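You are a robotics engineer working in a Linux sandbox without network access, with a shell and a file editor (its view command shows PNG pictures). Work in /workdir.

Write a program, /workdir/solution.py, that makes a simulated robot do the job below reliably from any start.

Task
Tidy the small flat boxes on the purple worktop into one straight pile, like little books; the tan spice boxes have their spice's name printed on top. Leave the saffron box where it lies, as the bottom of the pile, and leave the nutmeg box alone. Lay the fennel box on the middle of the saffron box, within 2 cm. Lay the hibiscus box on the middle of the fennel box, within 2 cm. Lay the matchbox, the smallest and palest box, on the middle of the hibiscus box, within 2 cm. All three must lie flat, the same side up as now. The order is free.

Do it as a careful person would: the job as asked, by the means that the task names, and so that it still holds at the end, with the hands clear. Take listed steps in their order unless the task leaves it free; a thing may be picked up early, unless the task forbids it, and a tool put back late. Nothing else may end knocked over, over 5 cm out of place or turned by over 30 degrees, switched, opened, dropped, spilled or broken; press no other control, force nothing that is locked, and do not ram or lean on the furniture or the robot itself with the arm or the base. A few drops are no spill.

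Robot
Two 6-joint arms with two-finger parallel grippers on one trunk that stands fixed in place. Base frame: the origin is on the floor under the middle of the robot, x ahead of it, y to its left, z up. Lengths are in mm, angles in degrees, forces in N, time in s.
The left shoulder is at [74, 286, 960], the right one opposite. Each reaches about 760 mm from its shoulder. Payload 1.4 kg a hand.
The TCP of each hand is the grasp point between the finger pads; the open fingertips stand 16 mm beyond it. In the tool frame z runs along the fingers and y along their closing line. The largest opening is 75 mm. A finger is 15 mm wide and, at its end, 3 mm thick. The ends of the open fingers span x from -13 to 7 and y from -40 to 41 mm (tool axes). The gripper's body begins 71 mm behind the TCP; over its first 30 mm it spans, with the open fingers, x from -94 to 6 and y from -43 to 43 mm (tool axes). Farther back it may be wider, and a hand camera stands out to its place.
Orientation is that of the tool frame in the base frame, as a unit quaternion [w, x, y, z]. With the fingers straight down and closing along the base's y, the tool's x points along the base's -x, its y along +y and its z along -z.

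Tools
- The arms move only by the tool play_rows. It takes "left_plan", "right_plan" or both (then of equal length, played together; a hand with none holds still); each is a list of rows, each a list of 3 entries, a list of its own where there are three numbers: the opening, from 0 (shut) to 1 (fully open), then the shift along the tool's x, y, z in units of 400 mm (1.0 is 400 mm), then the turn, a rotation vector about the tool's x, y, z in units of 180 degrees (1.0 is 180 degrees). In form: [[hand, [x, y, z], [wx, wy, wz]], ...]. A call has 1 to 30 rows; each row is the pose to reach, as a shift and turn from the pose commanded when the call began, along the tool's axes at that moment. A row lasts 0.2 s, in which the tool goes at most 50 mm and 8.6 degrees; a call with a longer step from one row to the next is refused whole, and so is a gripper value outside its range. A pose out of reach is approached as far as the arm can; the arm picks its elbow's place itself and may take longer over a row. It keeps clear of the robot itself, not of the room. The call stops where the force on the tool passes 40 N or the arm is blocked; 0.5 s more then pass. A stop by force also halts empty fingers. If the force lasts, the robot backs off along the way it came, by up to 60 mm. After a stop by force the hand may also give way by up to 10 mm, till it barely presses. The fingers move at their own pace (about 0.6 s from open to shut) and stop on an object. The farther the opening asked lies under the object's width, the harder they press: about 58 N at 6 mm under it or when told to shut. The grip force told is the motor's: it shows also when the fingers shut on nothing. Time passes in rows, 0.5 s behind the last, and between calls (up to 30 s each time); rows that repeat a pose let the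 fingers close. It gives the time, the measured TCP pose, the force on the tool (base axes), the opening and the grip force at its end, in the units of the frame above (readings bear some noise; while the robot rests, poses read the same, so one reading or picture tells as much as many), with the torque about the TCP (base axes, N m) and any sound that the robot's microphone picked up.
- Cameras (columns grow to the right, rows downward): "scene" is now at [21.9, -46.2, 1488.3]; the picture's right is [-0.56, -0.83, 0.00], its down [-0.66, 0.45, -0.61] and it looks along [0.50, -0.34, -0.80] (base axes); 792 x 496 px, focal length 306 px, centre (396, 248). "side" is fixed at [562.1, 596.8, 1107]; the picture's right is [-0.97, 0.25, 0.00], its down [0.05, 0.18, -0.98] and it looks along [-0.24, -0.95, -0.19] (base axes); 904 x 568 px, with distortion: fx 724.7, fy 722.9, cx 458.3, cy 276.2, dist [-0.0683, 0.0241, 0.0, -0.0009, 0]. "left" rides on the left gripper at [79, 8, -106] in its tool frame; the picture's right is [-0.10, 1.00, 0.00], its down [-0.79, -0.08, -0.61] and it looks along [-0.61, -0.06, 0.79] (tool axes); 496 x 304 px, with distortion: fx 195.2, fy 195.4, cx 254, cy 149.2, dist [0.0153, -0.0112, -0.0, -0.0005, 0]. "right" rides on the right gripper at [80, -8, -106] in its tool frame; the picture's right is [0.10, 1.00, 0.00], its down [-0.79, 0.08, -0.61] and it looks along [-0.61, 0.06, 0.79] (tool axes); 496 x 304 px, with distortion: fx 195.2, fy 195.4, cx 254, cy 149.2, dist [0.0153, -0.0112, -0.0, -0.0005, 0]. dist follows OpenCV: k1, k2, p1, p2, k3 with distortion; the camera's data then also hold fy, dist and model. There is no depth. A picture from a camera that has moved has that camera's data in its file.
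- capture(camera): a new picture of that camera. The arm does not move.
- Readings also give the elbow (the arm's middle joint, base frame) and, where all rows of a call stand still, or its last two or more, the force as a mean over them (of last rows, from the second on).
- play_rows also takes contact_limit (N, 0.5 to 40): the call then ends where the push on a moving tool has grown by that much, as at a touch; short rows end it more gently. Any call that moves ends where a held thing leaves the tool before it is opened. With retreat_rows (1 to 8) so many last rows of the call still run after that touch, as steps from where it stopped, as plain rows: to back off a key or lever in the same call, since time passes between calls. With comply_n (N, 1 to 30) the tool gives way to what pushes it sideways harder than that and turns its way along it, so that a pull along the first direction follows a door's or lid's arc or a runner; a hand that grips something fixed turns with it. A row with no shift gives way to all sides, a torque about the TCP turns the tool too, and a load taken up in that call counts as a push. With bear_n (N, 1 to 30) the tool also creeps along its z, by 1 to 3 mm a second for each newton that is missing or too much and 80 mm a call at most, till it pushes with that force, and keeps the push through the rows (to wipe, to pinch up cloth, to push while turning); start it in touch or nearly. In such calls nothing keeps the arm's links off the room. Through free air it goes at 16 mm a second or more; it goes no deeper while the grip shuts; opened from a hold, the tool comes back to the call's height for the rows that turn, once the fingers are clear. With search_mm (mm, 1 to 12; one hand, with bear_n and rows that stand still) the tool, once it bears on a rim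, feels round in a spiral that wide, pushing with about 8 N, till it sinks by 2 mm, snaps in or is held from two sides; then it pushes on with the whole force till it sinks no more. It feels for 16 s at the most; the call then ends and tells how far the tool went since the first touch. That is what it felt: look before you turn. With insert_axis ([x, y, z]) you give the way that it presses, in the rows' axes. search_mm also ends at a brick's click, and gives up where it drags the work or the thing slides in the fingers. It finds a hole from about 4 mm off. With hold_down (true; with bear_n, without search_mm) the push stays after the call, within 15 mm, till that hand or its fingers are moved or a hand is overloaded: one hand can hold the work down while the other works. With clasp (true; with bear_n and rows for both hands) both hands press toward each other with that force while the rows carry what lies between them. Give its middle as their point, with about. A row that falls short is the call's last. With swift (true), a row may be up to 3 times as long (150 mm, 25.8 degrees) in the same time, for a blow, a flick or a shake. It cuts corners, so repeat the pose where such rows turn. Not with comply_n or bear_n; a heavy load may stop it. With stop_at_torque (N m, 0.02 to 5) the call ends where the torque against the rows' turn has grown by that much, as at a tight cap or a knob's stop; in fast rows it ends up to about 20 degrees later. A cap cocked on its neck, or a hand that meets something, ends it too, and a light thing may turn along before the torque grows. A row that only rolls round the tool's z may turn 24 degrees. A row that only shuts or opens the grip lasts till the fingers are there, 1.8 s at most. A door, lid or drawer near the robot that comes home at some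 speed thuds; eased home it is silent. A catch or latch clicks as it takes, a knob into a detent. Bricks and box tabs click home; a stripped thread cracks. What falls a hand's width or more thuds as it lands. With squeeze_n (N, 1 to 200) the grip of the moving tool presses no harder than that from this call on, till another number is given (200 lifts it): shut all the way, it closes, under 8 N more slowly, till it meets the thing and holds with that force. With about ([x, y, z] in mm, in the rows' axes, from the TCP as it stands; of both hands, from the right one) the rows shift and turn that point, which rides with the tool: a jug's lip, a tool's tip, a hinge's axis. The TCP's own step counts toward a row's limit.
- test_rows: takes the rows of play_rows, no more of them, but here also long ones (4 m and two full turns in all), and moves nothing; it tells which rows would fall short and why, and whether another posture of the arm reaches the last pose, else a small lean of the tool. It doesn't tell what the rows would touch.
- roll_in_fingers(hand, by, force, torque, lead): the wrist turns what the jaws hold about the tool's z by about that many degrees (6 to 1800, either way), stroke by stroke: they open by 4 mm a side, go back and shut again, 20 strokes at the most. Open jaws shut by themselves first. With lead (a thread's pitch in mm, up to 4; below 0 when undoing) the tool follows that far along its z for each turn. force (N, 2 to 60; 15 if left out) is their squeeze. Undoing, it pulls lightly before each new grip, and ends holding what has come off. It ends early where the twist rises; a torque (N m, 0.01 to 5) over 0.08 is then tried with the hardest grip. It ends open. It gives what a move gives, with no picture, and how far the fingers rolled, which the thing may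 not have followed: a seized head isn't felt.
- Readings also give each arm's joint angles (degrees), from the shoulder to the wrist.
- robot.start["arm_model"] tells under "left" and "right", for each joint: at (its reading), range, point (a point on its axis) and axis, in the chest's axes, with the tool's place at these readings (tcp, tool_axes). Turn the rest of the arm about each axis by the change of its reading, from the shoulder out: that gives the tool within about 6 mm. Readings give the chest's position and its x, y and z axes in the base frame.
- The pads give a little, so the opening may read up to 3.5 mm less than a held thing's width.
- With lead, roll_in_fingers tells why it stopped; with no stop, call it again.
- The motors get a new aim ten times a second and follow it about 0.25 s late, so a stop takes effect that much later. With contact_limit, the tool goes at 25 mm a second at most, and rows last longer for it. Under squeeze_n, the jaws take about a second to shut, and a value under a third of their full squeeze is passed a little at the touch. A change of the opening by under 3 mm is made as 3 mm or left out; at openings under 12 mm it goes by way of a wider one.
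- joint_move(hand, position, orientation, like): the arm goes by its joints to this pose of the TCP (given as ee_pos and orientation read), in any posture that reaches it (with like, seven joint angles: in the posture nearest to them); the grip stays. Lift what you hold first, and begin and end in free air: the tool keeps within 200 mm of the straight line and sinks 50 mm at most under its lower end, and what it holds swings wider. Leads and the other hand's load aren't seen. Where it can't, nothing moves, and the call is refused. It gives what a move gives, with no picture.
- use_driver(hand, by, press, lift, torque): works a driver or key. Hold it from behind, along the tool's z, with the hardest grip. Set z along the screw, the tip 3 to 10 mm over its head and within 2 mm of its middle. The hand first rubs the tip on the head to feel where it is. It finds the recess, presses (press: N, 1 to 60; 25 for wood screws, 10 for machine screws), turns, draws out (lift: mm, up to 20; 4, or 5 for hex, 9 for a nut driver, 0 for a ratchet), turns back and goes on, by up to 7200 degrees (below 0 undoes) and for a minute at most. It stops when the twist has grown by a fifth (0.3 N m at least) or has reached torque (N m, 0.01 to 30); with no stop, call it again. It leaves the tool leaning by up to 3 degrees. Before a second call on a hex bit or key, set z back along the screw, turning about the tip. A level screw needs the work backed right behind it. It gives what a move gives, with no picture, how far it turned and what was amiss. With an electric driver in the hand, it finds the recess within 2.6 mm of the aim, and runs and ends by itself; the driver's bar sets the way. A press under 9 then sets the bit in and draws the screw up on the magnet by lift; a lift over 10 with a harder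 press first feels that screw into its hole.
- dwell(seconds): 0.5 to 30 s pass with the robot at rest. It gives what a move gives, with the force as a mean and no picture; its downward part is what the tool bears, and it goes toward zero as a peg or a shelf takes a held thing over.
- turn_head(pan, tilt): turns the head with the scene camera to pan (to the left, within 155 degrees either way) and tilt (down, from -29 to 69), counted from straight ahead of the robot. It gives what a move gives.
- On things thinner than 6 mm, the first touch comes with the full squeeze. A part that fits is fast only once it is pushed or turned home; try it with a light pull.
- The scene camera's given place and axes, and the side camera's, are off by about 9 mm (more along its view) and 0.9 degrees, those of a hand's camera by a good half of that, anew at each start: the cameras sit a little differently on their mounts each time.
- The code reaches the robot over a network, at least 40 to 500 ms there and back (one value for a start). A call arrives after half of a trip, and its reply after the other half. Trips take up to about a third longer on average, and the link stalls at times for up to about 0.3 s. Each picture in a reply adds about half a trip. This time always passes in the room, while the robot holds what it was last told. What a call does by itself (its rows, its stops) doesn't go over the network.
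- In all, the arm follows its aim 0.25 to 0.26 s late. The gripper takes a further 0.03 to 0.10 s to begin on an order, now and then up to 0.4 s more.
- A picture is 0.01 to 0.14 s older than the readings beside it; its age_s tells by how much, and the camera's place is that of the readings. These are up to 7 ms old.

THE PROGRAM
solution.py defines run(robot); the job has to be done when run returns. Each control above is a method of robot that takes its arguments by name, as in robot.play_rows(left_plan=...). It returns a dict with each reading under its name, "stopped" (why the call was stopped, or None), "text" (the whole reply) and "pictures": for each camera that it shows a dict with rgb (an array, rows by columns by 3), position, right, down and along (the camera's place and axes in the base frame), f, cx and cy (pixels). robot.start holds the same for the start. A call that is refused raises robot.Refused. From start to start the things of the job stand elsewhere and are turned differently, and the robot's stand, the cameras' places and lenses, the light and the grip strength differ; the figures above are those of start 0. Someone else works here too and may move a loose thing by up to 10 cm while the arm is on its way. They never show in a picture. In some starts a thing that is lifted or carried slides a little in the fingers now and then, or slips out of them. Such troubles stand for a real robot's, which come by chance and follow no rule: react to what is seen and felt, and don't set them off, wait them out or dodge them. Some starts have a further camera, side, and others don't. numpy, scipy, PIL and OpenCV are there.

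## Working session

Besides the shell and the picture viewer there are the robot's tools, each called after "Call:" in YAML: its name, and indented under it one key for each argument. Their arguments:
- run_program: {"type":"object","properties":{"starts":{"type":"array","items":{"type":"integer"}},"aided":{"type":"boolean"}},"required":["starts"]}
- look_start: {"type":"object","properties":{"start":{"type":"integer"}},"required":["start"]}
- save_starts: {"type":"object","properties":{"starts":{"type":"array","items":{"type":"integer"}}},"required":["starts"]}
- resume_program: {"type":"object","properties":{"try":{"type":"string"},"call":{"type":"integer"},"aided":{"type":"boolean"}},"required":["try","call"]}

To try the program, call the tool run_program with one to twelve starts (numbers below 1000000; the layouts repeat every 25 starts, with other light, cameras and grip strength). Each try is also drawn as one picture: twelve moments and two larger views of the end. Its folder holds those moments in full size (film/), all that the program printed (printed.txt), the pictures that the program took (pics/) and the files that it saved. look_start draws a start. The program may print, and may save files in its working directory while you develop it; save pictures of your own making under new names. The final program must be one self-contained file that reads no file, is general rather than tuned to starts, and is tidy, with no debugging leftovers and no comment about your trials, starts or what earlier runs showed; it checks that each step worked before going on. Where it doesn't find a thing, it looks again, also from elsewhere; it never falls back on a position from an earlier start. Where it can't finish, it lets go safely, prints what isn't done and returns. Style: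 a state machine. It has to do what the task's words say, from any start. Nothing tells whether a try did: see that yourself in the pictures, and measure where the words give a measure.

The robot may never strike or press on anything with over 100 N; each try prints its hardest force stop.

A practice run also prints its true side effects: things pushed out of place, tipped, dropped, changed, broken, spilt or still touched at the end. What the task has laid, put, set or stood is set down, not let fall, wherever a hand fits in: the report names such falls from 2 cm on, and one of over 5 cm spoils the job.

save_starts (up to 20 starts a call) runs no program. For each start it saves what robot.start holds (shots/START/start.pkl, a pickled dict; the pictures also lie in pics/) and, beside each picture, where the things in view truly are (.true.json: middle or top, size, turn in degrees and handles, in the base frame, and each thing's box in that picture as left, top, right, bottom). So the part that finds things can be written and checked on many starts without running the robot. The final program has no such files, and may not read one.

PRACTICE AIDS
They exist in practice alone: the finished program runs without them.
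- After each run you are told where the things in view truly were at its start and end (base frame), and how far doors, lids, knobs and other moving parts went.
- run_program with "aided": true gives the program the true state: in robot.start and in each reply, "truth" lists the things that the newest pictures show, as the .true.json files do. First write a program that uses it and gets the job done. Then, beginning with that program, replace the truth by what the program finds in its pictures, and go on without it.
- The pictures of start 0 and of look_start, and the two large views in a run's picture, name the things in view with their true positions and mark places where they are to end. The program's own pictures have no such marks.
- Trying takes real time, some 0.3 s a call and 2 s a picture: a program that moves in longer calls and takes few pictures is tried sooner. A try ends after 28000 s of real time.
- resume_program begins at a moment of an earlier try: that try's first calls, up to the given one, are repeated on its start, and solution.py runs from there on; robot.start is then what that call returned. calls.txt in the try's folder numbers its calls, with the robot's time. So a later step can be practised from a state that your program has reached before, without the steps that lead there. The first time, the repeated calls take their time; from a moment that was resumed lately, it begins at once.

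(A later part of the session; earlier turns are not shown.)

```bash
cd /workdir/dev; cat parts/e_job.py; cat dbg_tail.py; cat brief.sh
```

```text
# ----------------------------------------------------------------------------------------- the job

HEAD_POSES = ((0, 52), (0, 62), (20, 50), (-20, 50))         # pan and tilt
SWEEP = [(x, y) for y in (360, 120, -120, -360) for x in (400, 540)]
ANY_TURN = range(0, 180, 5)
SQUEEZE = 20.0                           # N
MOST_APPROACHES, MOST_SETBACKS, MOST_LOOKOUTS = 40, 12, 3


class State(Enum):
    SURVEY = auto()                      # park the arms and find the boxes with the head camera
    CHOOSE = auto()                      # check how the pile lies and plan the next move
    SEARCH = auto()                      # look for a missing box with the hand cameras
    APPROACH = auto()                    # hover over the box and measure it with the hand camera
    GRIP = auto()
    LIFT = auto()
    CARRY = auto()
    AIM = auto()                         # measure the pile and the load in one picture
    SET_DOWN = auto()
    RELEASE = auto()
    RECOVER = auto()
    GIVE_UP = auto()
    DONE = auto()


class Job:
    """The state machine: each state is the method of its name, which gives the next state."""

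    def __init__(self, robot):
        self.robot = robot
        self.arms = [Arm(robot, side) for side in SIDES]
        self.overview = self.plan = self.view = None
        self.boxes = {}                  # the boxes by name, as last seen
        self.lies_on = {}                # the name of each piled box's support
        self.sighted = set()             # the boxes seen since the last move
        self.missing = None              # the name of the box to search for
        self.task = None                 # the names of the box to move and of its support
        self.lookouts = []               # from where the support has been looked for with this load
        self.detours = dict.fromkeys(PILE, 0)
        self.piled = 0                   # how many boxes are known to lie right on the saffron box
        self.approaches = self.setbacks = 0

    def run(self):
        state = State.SURVEY
        while state is not State.DONE:
            try:
                state = getattr(self, state.name.lower())()
            except (Setback, self.robot.Refused) as trouble:
                print(f"{state.name}: {trouble}")
                self.setbacks += 1
                state = State.RECOVER if self.setbacks <= MOST_SETBACKS else State.GIVE_UP

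    # What is known of the boxes.

    def under(self, name):
        """The names of the boxes under this one, from the top down."""
        return [self.lies_on[name]] + self.under(self.lies_on[name]) if name in self.lies_on else []

    def uncovered(self, names):
        return [name for name in names if name not in self.lies_on.values()]

    def topmost(self, name):
        return next(top for top in self.uncovered(NAMES) if top == name or name in self.under(top))

    def other_boxes(self):
        return [box for box in self.boxes.values() if box.name != self.plan.box.name]

    def lies_right(self, name):
        """Measure in the head's picture how the pile's top lies on the rest; a second try may be less neat."""
        top, under = self.boxes[name], self.under(name)
        others = [box for box in self.boxes.values() if box.name not in [name] + under]
        hidden, misfit = self.overview.fit_under(top, [self.boxes[lower] for lower in under], others)
        self.boxes.update(zip(under, hidden))
        print(f"The {name} lies {top.apart(hidden[0]):.0f} mm from the middle of the {under[0]}.")
        leeway = 2 * min(self.detours[name], 2)
        return top.apart(hidden[0]) < 13 + leeway and misfit < 14 + 2 * leeway

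    # Steps that several states share.

    def replan(self):
        name, support = self.task
        self.plan = plan_move(self.arms, self.boxes[name], self.boxes.get(support), self.boxes.values(),
                              self.overview.worktop, detour_cost=4 * (1 + self.detours[name]) ** 2)

    def hover(self, arm, pose):
        """Bring one hand there, with the other out of its way, and look."""
        for other in self.arms:
            if other is not arm:
                other.park()
        arm.travel(pose, self.boxes.values())
        return arm.look(calibrate=True)

    def locate(self, view, box, radius):
        """Find the box with the hand camera, and learn from it where the hand truly is."""
        arm = self.plan.arm
        expected = arm.hand.inverse @ box
        seen = find_box(view, expected, radius)
        if not seen:
            return None
        if seen.axes[:, 0] @ expected.axes[:, 0] < 0:
            seen = seen.reversed
        measured = arm.hand @ seen
        if angle_between(measured.axes, box.axes) > 10 or abs(measured.position[2] - box.position[2]) > 13:
            return measured              # it is the box that lies otherwise than was thought
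        arm.correct(box @ seen.inverse)
        return box

    def steer(self, height, sideways, upward):
        """Bring the hand to that height over the planned grip, within the two tolerances."""
        arm, box, goal = self.plan.arm, self.plan.box, self.plan.pick.raised(height)
        for _ in range(5):
            arm.move_to(goal)
            if self.locate(arm.look(), box, 15) is not box:
                raise Setback(f"the {box.name} is no longer where it was")
            miss = arm.hand.points(FINGERTIP[None])[0] - goal.points(FINGERTIP[None])[0]
            if (abs(miss @ goal.axes[:, 1]) < sideways and abs(miss[2]) < upward and np.linalg.norm(miss) < 7
                    and abs(wrap(arm.hand.yaw - goal.yaw)) < 3):
                return
            if arm.reading.position[2] > arm.aim.position[2] + 15:
                break
        raise Setback(f"the fingers do not get round the {box.name}")

    def gripping(self):
        return self.plan.arm.opening == 0 and abs(self.plan.arm.width - self.plan.width) < 7

    def check_load(self):
        if not self.gripping():
            raise Setback(f"the {self.plan.box.name} is no longer in the grip")
        self.view = self.plan.arm.look()

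    def place_pose(self):
        plan = self.plan
        poses, costs = place_poses(plan.arm, plan.goal, plan.arm.held.inverse[None], plan.width, self.other_boxes())
        if costs[0] >= BEYOND:
            raise Setback(f"the place for the {plan.box.name} is out of reach with this grip")
        return poses[0]

    # The states.

    def survey(self):
        self.plan, overviews = None, []
        for arm in self.arms:
            arm.park()
        for pan, tilt in HEAD_POSES:
            self.robot.turn_head(pan=pan, tilt=tilt)
            overviews.append(Overview(self.robot.capture(camera="scene")["pictures"]["scene"]))
            if set(self.uncovered(NAMES)) <= set(overviews[-1].boxes):
                break
        self.overview = max(overviews, key=lambda overview: len(overview.boxes))
        seen, self.sighted = self.overview.boxes, set(self.overview.boxes)
        self.lies_on = {name: lower for name, lower in self.lies_on.items() if lower not in seen}
        for name, box in seen.items():
            for lower in self.uncovered(set(self.boxes) - set(seen)):    # a slipped box may have fallen on one
                if self.overview.at_level(box, len(self.under(lower)) + 1).apart(self.boxes[lower]) < 45:
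                    self.lies_on.setdefault(name, lower)
            self.boxes[name] = self.overview.at_level(box, len(self.under(name)))
        return State.CHOOSE

    def choose(self):
        self.piled = max(k for k, name in enumerate(PILE) if self.under(name)[::-1] == list(PILE[:k]))
        needed = PILE[self.piled:self.piled + 2]
        for name in needed:
            self.missing = self.topmost(name)
            if self.missing not in self.sighted:
                return State.SEARCH
        blockers = [self.topmost(name) for name in needed if self.topmost(name) != name]
        if blockers:
            self.task = blockers[0], None
        elif self.piled and not self.lies_right(needed[0]):
            print(f"The {needed[0]} is laid anew.")
            self.piled -= 1
            self.task = needed[0], None
        elif len(needed) == 1:
            print("The pile is done.")
            return State.DONE
        else:
            self.task = needed[1], needed[0]
        self.replan()
        return State.APPROACH

    def search(self):
        name, level = self.missing, len(self.under(self.missing))
        last_place = [self.boxes[name].position[:2]] if name in self.boxes else []
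        for x, y in last_place + SWEEP:
            spot = flat_box(name, np.array([x, y, 0.0]), level, 0)
            arm = min(self.arms, key=lambda arm: abs(arm.base[1] - y))
            outward = turn("z", bearing(spot.position - arm.base))
            view = self.hover(arm, Pose(np.array([x, y, WORKTOP_Z + 130]), outward @ FINGERS_DOWN))
            seen = find_box(view, arm.hand.inverse @ spot, 170, ANY_TURN)
            if seen and seen.score > 0.85:
                box = arm.hand @ seen
                self.boxes[name] = flat_box(name, box.position, level, box.yaw)
                self.sighted.add(name)
                return State.CHOOSE
        raise Setback(f"the {name} is not to be seen")

    def approach(self):
        self.approaches += 1
        if self.approaches > MOST_APPROACHES:
            return State.GIVE_UP
        arm, name, hovered = self.plan.arm, self.plan.box.name, self.plan.pick
        view = self.hover(arm, hovered.raised(55))
        box = self.locate(view, self.boxes[name], 55)
        if not box or np.linalg.norm(arm.correction.position) > 40:
            raise Setback(f"the {name} is not where it was seen")
        self.boxes[name] = box
        self.replan()
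        if self.plan.arm is not arm or angle_between(self.plan.pick.axes, hovered.axes) > 20:
            return State.APPROACH
        if self.plan.cost >= BEYOND:
            raise Setback(f"no grip brings the {name} to the pile")
        return State.GRIP

    def grip(self):
        arm, box = self.plan.arm, self.plan.box
        arm.set_opening(self.plan.width + PLAY)
        arm.move_to(self.plan.pick.raised(35), 2 * SLOW)
        self.steer(height=2 * box.half[2] + 4, sideways=2.0, upward=4.0)
        self.steer(height=0.0, sideways=5.0, upward=1.8)
        arm.set_opening(0.0, squeeze_n=SQUEEZE)
        if not self.gripping():
            raise Setback(f"the fingers have not closed on the {box.name}")
        arm.held, self.lookouts = arm.hand.inverse @ box, []
        return State.LIFT

    def lift(self):
        self.plan.arm.rise(30)
        self.check_load()
        return State.CARRY

    def carry(self):
        arm, support, place = self.plan.arm, self.plan.support, self.place_pose()
        if not support:
            arm.travel(place.raised(25), self.other_boxes())
            return State.SET_DOWN
        if len(self.lookouts) == MOST_LOOKOUTS:
            raise Setback(f"the {support.name} is not where it was seen")
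        self.lookouts.append(lookout(arm, self.view, place, support, self.other_boxes(), self.lookouts))
        arm.travel(self.lookouts[-1], self.other_boxes())
        return State.AIM

    def aim(self):
        arm, support = self.plan.arm, self.plan.support
        self.check_load()
        located = self.locate(self.view, support, 45)
        if not located:
            seen = find_box(self.view, arm.hand.inverse @ support, 130, ANY_TURN)
            if not seen:
                return State.CARRY
            located = arm.hand @ seen
        self.boxes[support.name] = self.plan.support = located
        self.plan.goal = box_on(arm.held.name, located)
        if located.apart(support) > 25:
            return State.CARRY
        arm.travel(self.place_pose().raised(22), self.other_boxes())
        return State.SET_DOWN

    def set_down(self):
        arm = self.plan.arm
        self.check_load()
        if self.plan.support:
            self.locate(self.view, self.plan.support, 15)
        place = self.place_pose()
        for height in (14, 10, 8):
            arm.move_to(place.raised(height))
            if arm.hand.apart(place) < 1.5 and arm.hand.position[2] < place.position[2] + 14:
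                break
        if not arm.touch(place, 8 if self.plan.support else 14):
            raise Setback(f"the {arm.held.name} meets nothing where it should come to rest")
        return State.RELEASE

    def release(self):
        arm, support, goal = self.plan.arm, self.plan.support, self.plan.goal
        arm.set_opening(self.plan.width + PLAY)
        if arm.width < self.plan.width + PLAY / 2:
            raise Setback("the fingers have not opened")
        arm.held, self.boxes[goal.name] = None, goal
        if support:
            self.lies_on[goal.name] = support.name
        elif goal is not self.plan.box:
            self.lies_on.pop(goal.name, None)
            self.detours[goal.name] += 1
        arm.rise(45)
        arm.set_opening(FULL_OPENING)
        return State.SURVEY

    def recover(self):
        """Put a load back where it came from, or else draw the empty hand back; then look anew."""
        if not self.plan:
            return State.SURVEY
        arm = self.plan.arm
        arm.set_opening(arm.opening)
        arm.shunned.append(arm.hand)
        if arm.held and self.gripping():
            if self.plan.goal is self.plan.box:
                arm.lower_load()
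                return State.RELEASE
            self.plan = replace(self.plan, goal=self.plan.box, support=None)
            arm.rise(15)
            return State.CARRY
        arm.withdraw()
        arm.correction = replace(arm.correction, position=np.zeros(3))
        return State.SURVEY

    def give_up(self):
        for arm in self.arms:
            for step in (arm.lower_load, arm.withdraw, arm.park):
                try:
                    step()
                except (Setback, self.robot.Refused) as trouble:
                    print(trouble)
        for name, support in list(zip(PILE[1:], PILE))[self.piled:]:
            print(f"Not done: the {name} is not known to lie on the {support}.")
        return State.DONE


def run(robot):
    Job(robot).run()


# ======================================================================== development logging only
import pickle, time, traceback
np.set_printoptions(precision=1, suppress=True, linewidth=220)
LOG, FINDS, NOW = [], [], {"state": "", "truth": {}, "clock": 0, "pic": -1}
import builtins
TRACE = open("trace.txt", "w")
def print(*a):
    builtins.print(*a, file=TRACE)
    if str(a[0])[:1].isupper():
        builtins.print(f"[{len(LOG)}]", str(a[0])[:150])


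class Logged:
    def __init__(self, robot):
        self.robot, self.start, self.Refused = robot, robot.start, robot.Refused

    def __getattr__(self, name):
        def call(**k):
            r = getattr(self.robot, name)(**k)
            LOG.append((name, NOW["state"], dict(r), k))
            NOW["clock"] = r.get("clock", NOW["clock"])
            if name == "capture":
                NOW["pic"] = len(LOG) - 1
            for t in r.get("truth", []) or []:
                if "size" in t:
                    old = NOW["truth"].get(t["name"])
                    if old and np.linalg.norm(np.subtract(old["centre"], t["centre"])) > 1.5 and (NOW["state"] not in ("lift", "carry", "aim", "set_down") or t["name"] != NOW.get("held")):
                        print("      TRUTH", t["name"], old["centre"], "->", t["centre"], "yaw", t["yaw"], "tilt", t["tilt"])
                    NOW["truth"][t["name"]] = t
            return r
        return call


def euler(R):
    e = Rotation.from_matrix(R @ FINGERS_DOWN).as_euler("ZXY", degrees=True)
    return np.array([e[0], -e[2], e[1]])


_play = Arm.play
def play(self, poses, **o):
    try:
        _play(self, poses, **o)
    finally:
        r = LOG[-1][2]
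        print(f"    {len(LOG):3} t{NOW['clock']:.0f} {self.side[0]} n{len(poses.position):2} hand", self.hand.position, euler(self.hand.axes),
              "lag", self.reading.position - self.aim.position, rotation_vector(self.reading.axes @ self.aim.axes.T),
              "m", np.array([m.min() for m in self.margins(poses)]), "w", self.width, "F", r.get(self.side + "_contact_force"), r.get("stopped") or "")
Arm.play = play

_find = find_box
def find_box(view, near, radius, *a, **k):
    b = _find(view, near, radius, *a, **k)
    FINDS.append((NOW["pic"], NOW["state"], near.name, (near.position, near.axes), radius, b and (b.position, b.axes, b.score),
                  (view.camera.position, view.camera.axes), np.packbits(view.clear > 0)))
    if b:
        d = near.inverse @ b
        print(f"      find {near.name[:4]} pic {NOW['pic']} score {b.score:.2f} rim {b.rim:.2f} in tool", b.position, "vs expected", d.position, f"yaw {wrap(d.yaw,180):.1f} tilt {d.tilt:.1f}")
    else:
        print(f"      find {near.name[:4]} pic {NOW['pic']} NONE r={radius}")
    return b

_correct = Arm.correct
def correct(self, hand):
    _correct(self, hand)
    print("      corr", self.correction.position, rotation_vector(self.correction.axes), "hand", self.hand.position, euler(self.hand.axes),
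          "mount", self.mount.position - self.nominal_mount.position)
Arm.correct = correct

_replan = Job.replan
def replan(self):
    _replan(self)
    p = self.plan
    g = p.box.inverse @ p.pick
    NOW["held"] = p.box.name
    print(f"  PLAN {p.box.name} {p.arm.side} cost {p.cost:.1f} w {p.width} pick", p.pick.position, euler(p.pick.axes), "in box", g.position, euler(g.axes),
          "->", p.support.name if p.support else "SPOT", p.goal.position, round(float(p.goal.yaw)))
Job.replan = replan

_over = Overview.fit_under
def fit_under(self, top, hidden, others):
    h, v = _over(self, top, hidden, others)
    T = NOW["truth"]
    true = np.subtract(T[top.name]["centre"], T[h[0].name]["centre"])[:2] if top.name in T and h[0].name in T else None
    print(f"  overhang {v:.1f} offset", (top.position - h[0].position)[:2], "true", true, "support moved", (h[0].position - hidden[0].position)[:2])
    return h, v
Overview.fit_under = fit_under

def wrap_state(name):
    f = getattr(Job, name)
    def g(self):
        NOW["state"] = name
        print(f"== {name} t={NOW['clock']}")
        out = f(self)
        if name == "survey":
            for b in self.boxes.values():
                print("  ", b.name, b.position, round(float(b.yaw), 1), b.name in self.overview.boxes and round(self.overview.boxes[b.name].score, 2))
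        return out
    setattr(Job, name, g)
for s in State:
    if s is not State.DONE:
        wrap_state(s.name.lower())


def run(robot):
    job = None
    try:
        job = Job(Logged(robot))
        job.run()
    except Exception:
        builtins.print(traceback.format_exc()[-600:])
        print(traceback.format_exc())
    finally:
        pickle.dump((robot.start, LOG, FINDS), open("log.pkl", "wb"))
        builtins.print("calls", len(LOG), "clock", NOW["clock"], "setbacks", job and job.setbacks, "detours", job and sum(job.detours.values()))
        TRACE.close()
#!/bin/bash
# brief.sh RUN [max lines]
grep -E "^[A-Z]|PLAN|overhang|TRUTH|NONE|Error|File" $(find /workdir/runs/$1 -name trace.txt) | cut -c1-210 | head -${2:-60}
```

Call:
run_program:
  starts: [0,1,2,3,4,5]
  aided: true

```text
start 0: the program ran to its end; ended at 226 s after 156 calls; force stops 0; side effects: none; picture: runs/010_start0/film.png
truly, at the start (base frame, mm): fennel box middle [606.0, -332.0, 833.0], turned -90.0 degrees; saffron box middle [576.0, -67.0, 833.0], turned -2.0 degrees; hibiscus box middle [463.0, -3.0, 833.0], turned -90.0 degrees; matchbox middle [448.0, -164.0, 832.0], turned -15.0 degrees; nutmeg box middle [690.0, -92.0, 833.0], turned -90.0 degrees
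truly, at the end (base frame, mm): fennel box middle [582.0, -65.0, 849.0], turned -2.0 degrees; saffron box middle [577.0, -67.0, 833.0], turned -2.0 degrees; hibiscus box middle [568.0, -64.0, 865.0], turned 177.0 degrees; matchbox middle [567.0, -65.0, 880.0], turned -3.0 degrees; oven knob middle [372.0, 718.0, 734.0], turned to 0.0 degrees (shut 0.0, open 210.0)
truly, parts that move: oven knob turns from 0 (shut) to 210 (open) degrees: 0 at the start, 0 to 0 on the way, 0 at the end; cooker gas valve turns from 0 (shut) to 90 (open) degrees: 0 at the start, 0 to 0 on the way, 0 at the end; middle corner cupboard door turns from 0 (shut) to 100 (open) degrees: 0 at the start, 0 to 0 on the way, 0 at the end
[38] The fennel box lies 3 mm from the middle of the saffron box.
[70] The hibiscus box lies 14 mm from the middle of the fennel box.
[70] The hibiscus box is laid anew.
[90] SET_DOWN: the hibiscus box meets nothing where it should come to rest
[110] The hibiscus box lies 11 mm from the middle of the fennel box.
[141] The hibiscus box lies 59 mm from the middle of the fennel box.
[141] The hibiscus box is laid anew.
[143] APPROACH: the hibiscus box is not where it was seen
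(most recent call last):
  File "solution.py", line 1319, in run
    job.run()
    ~~~~~~~^^
  File "solution.py", line 938, in run
    state = getattr(self, state.name.lower())()
  File "solution.py", line 1304, in g
    out = f(self)
  File "solution.py", line 1069, in choose
    self.replan()
    ~~~~~~~~~~~^^
  File "solution.py", line 1282, in replan
    _replan(self)
    ~~~~~~~^^^^^^
  File "solution.py", line 974, in replan
    self.overview.worktop, detour_cost=4 * (1 + self.detours[name]) ** 2)
                                                ~~~~~~~~~~~~^^^^^^
KeyError: 'nutmeg box'

[156] Traceback (most recent call last):
  File "solution.py", line 1319, in run
    job.run()
    ~~~~~~~^^
  File "solution.py", line 938, in run
    stat
calls 156 clock 225.7 setbacks 2 detours 0

start 1: the program ran to its end; ended at 166 s after 105 calls; force stops 0; side effects: none; picture: runs/010_start1/film.png
truly, at the start (base frame, mm): fennel box middle [451.0, 41.0, 833.0], turned -90.0 degrees; saffron box middle [580.0, 260.0, 833.0], turned -19.0 degrees; hibiscus box middle [398.0, 211.0, 833.0], turned -90.0 degrees; matchbox middle [476.0, 152.0, 832.0], turned -164.0 degrees; nutmeg box middle [640.0, 155.0, 833.0], turned -90.0 degrees
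truly, at the end (base frame, mm): fennel box middle [582.0, 261.0, 849.0], turned -18.0 degrees; saffron box middle [581.0, 259.0, 833.0], turned -19.0 degrees; hibiscus box middle [582.0, 261.0, 865.0], turned -18.0 degrees; matchbox middle [581.0, 262.0, 880.0], turned 162.0 degrees; oven knob middle [322.0, 718.0, 734.0], turned to 0.0 degrees (shut 0.0, open 210.0)
truly, parts that move: oven knob turns from 0 (shut) to 210 (open) degrees: 0 at the start, 0 to 0 on the way, 0 at the end; cooker gas valve turns from 0 (shut) to 90 (open) degrees: 0 at the start, 0 to 0 on the way, 0 at the end; left corner cupboard door turns from 0 (shut) to 100 (open) degrees: 0 at the start, 0 to 0 on the way, 0 at the end
[35] The fennel box lies 0 mm from the middle of the saffron box.
[64] The hibiscus box lies 0 mm from the middle of the fennel box.
[105] The matchbox lies 0 mm from the middle of the hibiscus box.
[105] The pile is done.
calls 105 clock 165.9 setbacks 0 detours 0

start 2: the program ran to its end; ended at 160 s after 96 calls; force stops 0; side effects: none; picture: runs/010_start2/film.png
truly, at the start (base frame, mm): fennel box middle [359.0, 89.0, 833.0], turned -90.0 degrees; saffron box middle [537.0, 122.0, 833.0], turned -35.0 degrees; hibiscus box middle [424.0, 402.0, 833.0], turned -90.0 degrees; matchbox middle [439.0, 260.0, 832.0], turned 158.0 degrees; nutmeg box middle [590.0, 222.0, 833.0], turned -90.0 degrees
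truly, at the end (base frame, mm): fennel box middle [535.0, 118.0, 849.0], turned -35.0 degrees; saffron box middle [538.0, 122.0, 833.0], turned -36.0 degrees; hibiscus box middle [531.0, 111.0, 865.0], turned 145.0 degrees; matchbox middle [525.0, 116.0, 880.0], turned 145.0 degrees; oven knob middle [271.0, 768.0, 734.0], turned to 0.0 degrees (shut 0.0, open 210.0); nutmeg box middle [590.0, 222.0, 833.0], turned -90.0 degrees
truly, parts that move: middle corner cupboard door turns from 0 (shut) to 100 (open) degrees: 0 at the start, 0 to 0 on the way, 0 at the end; cooker gas valve turns from 0 (shut) to 90 (open) degrees: 0 at the start, 0 to 0 on the way, 0 at the end; oven knob turns from 0 (shut) to 210 (open) degrees: 0 at the start, 0 to 0 on the way, 0 at the end; left corner cupboard door turns from 0 (shut) to 100 (open) degrees: 0 at the start, 0 to 0 on the way, 0 at the end
[36] The fennel box lies 6 mm from the middle of the saffron box.
[66] The hibiscus box lies 8 mm from the middle of the fennel box.
[96] The matchbox lies 7 mm from the middle of the hibiscus box.
[96] The pile is done.
calls 96 clock 159.7 setbacks 0 detours 0

start 3: the program ran to its end; ended at 173 s after 109 calls; force stops 0; side effects: none; picture: runs/010_start3/film.png
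truly, at the start (base frame, mm): fennel box middle [417.0, -196.0, 833.0], turned -90.0 degrees; saffron box middle [515.0, -132.0, 833.0], turned -153.0 degrees; hibiscus box middle [427.0, 89.0, 833.0], turned -90.0 degrees; matchbox middle [411.0, -27.0, 832.0], turned 65.0 degrees; nutmeg box middle [590.0, 22.0, 833.0], turned -90.0 degrees
truly, at the end (base frame, mm): fennel box middle [519.0, -136.0, 849.0], turned -153.0 degrees; saffron box middle [516.0, -132.0, 833.0], turned -153.0 degrees; hibiscus box middle [520.0, -143.0, 865.0], turned -153.0 degrees; matchbox middle [520.0, -146.0, 880.0], turned 26.0 degrees; oven knob middle [272.0, 768.0, 734.0], turned to 0.0 degrees (shut 0.0, open 210.0); heater adapter cord middle [588.0, -509.0, 1296.0]
truly, parts that move: oven knob turns from 0 (shut) to 210 (open) degrees: 0 at the start, 0 to 0 on the way, 0 at the end; middle corner cupboard door turns from 0 (shut) to 100 (open) degrees: 0 at the start, 0 to 0 on the way, 0 at the end
[46] The fennel box lies 5 mm from the middle of the saffron box.
[78] The hibiscus box lies 4 mm from the middle of the fennel box.
[109] The matchbox lies 7 mm from the middle of the hibiscus box.
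[109] The pile is done.
calls 109 clock 172.9 setbacks 0 detours 0

start 4: the program ran to its end; ended at 150 s after 101 calls; force stops 0; side effects: none; picture: runs/010_start4/film.png
truly, at the start (base frame, mm): fennel box middle [439.0, -231.0, 833.0], turned -90.0 degrees; saffron box middle [480.0, -94.0, 833.0], turned -69.0 degrees; hibiscus box middle [489.0, 11.0, 833.0], turned -90.0 degrees; matchbox middle [406.0, 6.0, 832.0], turned 0.0 degrees; nutmeg box middle [640.0, -88.0, 833.0], turned -90.0 degrees
truly, at the end (base frame, mm): fennel box middle [476.0, -94.0, 849.0], turned -72.0 degrees; saffron box middle [480.0, -94.0, 833.0], turned -69.0 degrees; hibiscus box middle [479.0, -95.0, 865.0], turned -71.0 degrees; matchbox middle [477.0, -98.0, 880.0], turned -72.0 degrees; oven knob middle [322.0, 718.0, 734.0], turned to 0.0 degrees (shut 0.0, open 210.0)
truly, parts that move: oven knob turns from 0 (shut) to 210 (open) degrees: 0 at the start, 0 to 0 on the way, 0 at the end; middle corner cupboard door turns from 0 (shut) to 100 (open) degrees: 0 at the start, 0 to 0 on the way, 0 at the end
[35] The fennel box lies 5 mm from the middle of the saffron box.
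[68] The hibiscus box lies 6 mm from the middle of the fennel box.
[101] The matchbox lies 3 mm from the middle of the hibiscus box.
[101] The pile is done.
calls 101 clock 149.8 setbacks 0 detours 0

start 5: the program ran to its end; ended at 328 s after 213 calls; force stops 0; side effects: none; picture: runs/010_start5/film.png
truly, at the start (base frame, mm): fennel box middle [547.0, -407.0, 833.0], turned -90.0 degrees; saffron box middle [534.0, -152.0, 833.0], turned -85.0 degrees; hibiscus box middle [379.0, -45.0, 833.0], turned -90.0 degrees; matchbox middle [453.0, -168.0, 832.0], turned 133.0 degrees; nutmeg box middle [640.0, -150.0, 833.0], turned -90.0 degrees
truly, at the end (base frame, mm): fennel box middle [536.0, -148.0, 849.0], turned 95.0 degrees; saffron box middle [535.0, -151.0, 833.0], turned -85.0 degrees; hibiscus box middle [536.0, -149.0, 865.0], turned 93.0 degrees; matchbox middle [536.0, -148.0, 880.0], turned 92.0 degrees; oven knob middle [322.0, 718.0, 734.0], turned to 0.0 degrees (shut 0.0, open 210.0)
truly, parts that move: oven knob turns from 0 (shut) to 210 (open) degrees: 0 at the start, 0 to 0 on the way, 0 at the end; middle corner cupboard door turns from 0 (shut) to 100 (open) degrees: 0 at the start, 0 to 0 on the way, 0 at the end
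[38] The fennel box lies 3 mm from the middle of the saffron box.
[72] The hibiscus box lies 2 mm from the middle of the fennel box.
[98] SET_DOWN: the matchbox meets nothing where it should come to rest
[116] The hibiscus box lies 37 mm from the middle of the fennel box.
[116] The hibiscus box is laid anew.
[145] The fennel box lies 4 mm from the middle of the saffron box.
[182] The hibiscus box lies 4 mm from the middle of the fennel box.
[213] The matchbox lies 2 mm from the middle of the hibiscus box.
[213] The pile is done.
calls 213 clock 327.4 setbacks 1 detours 1
```

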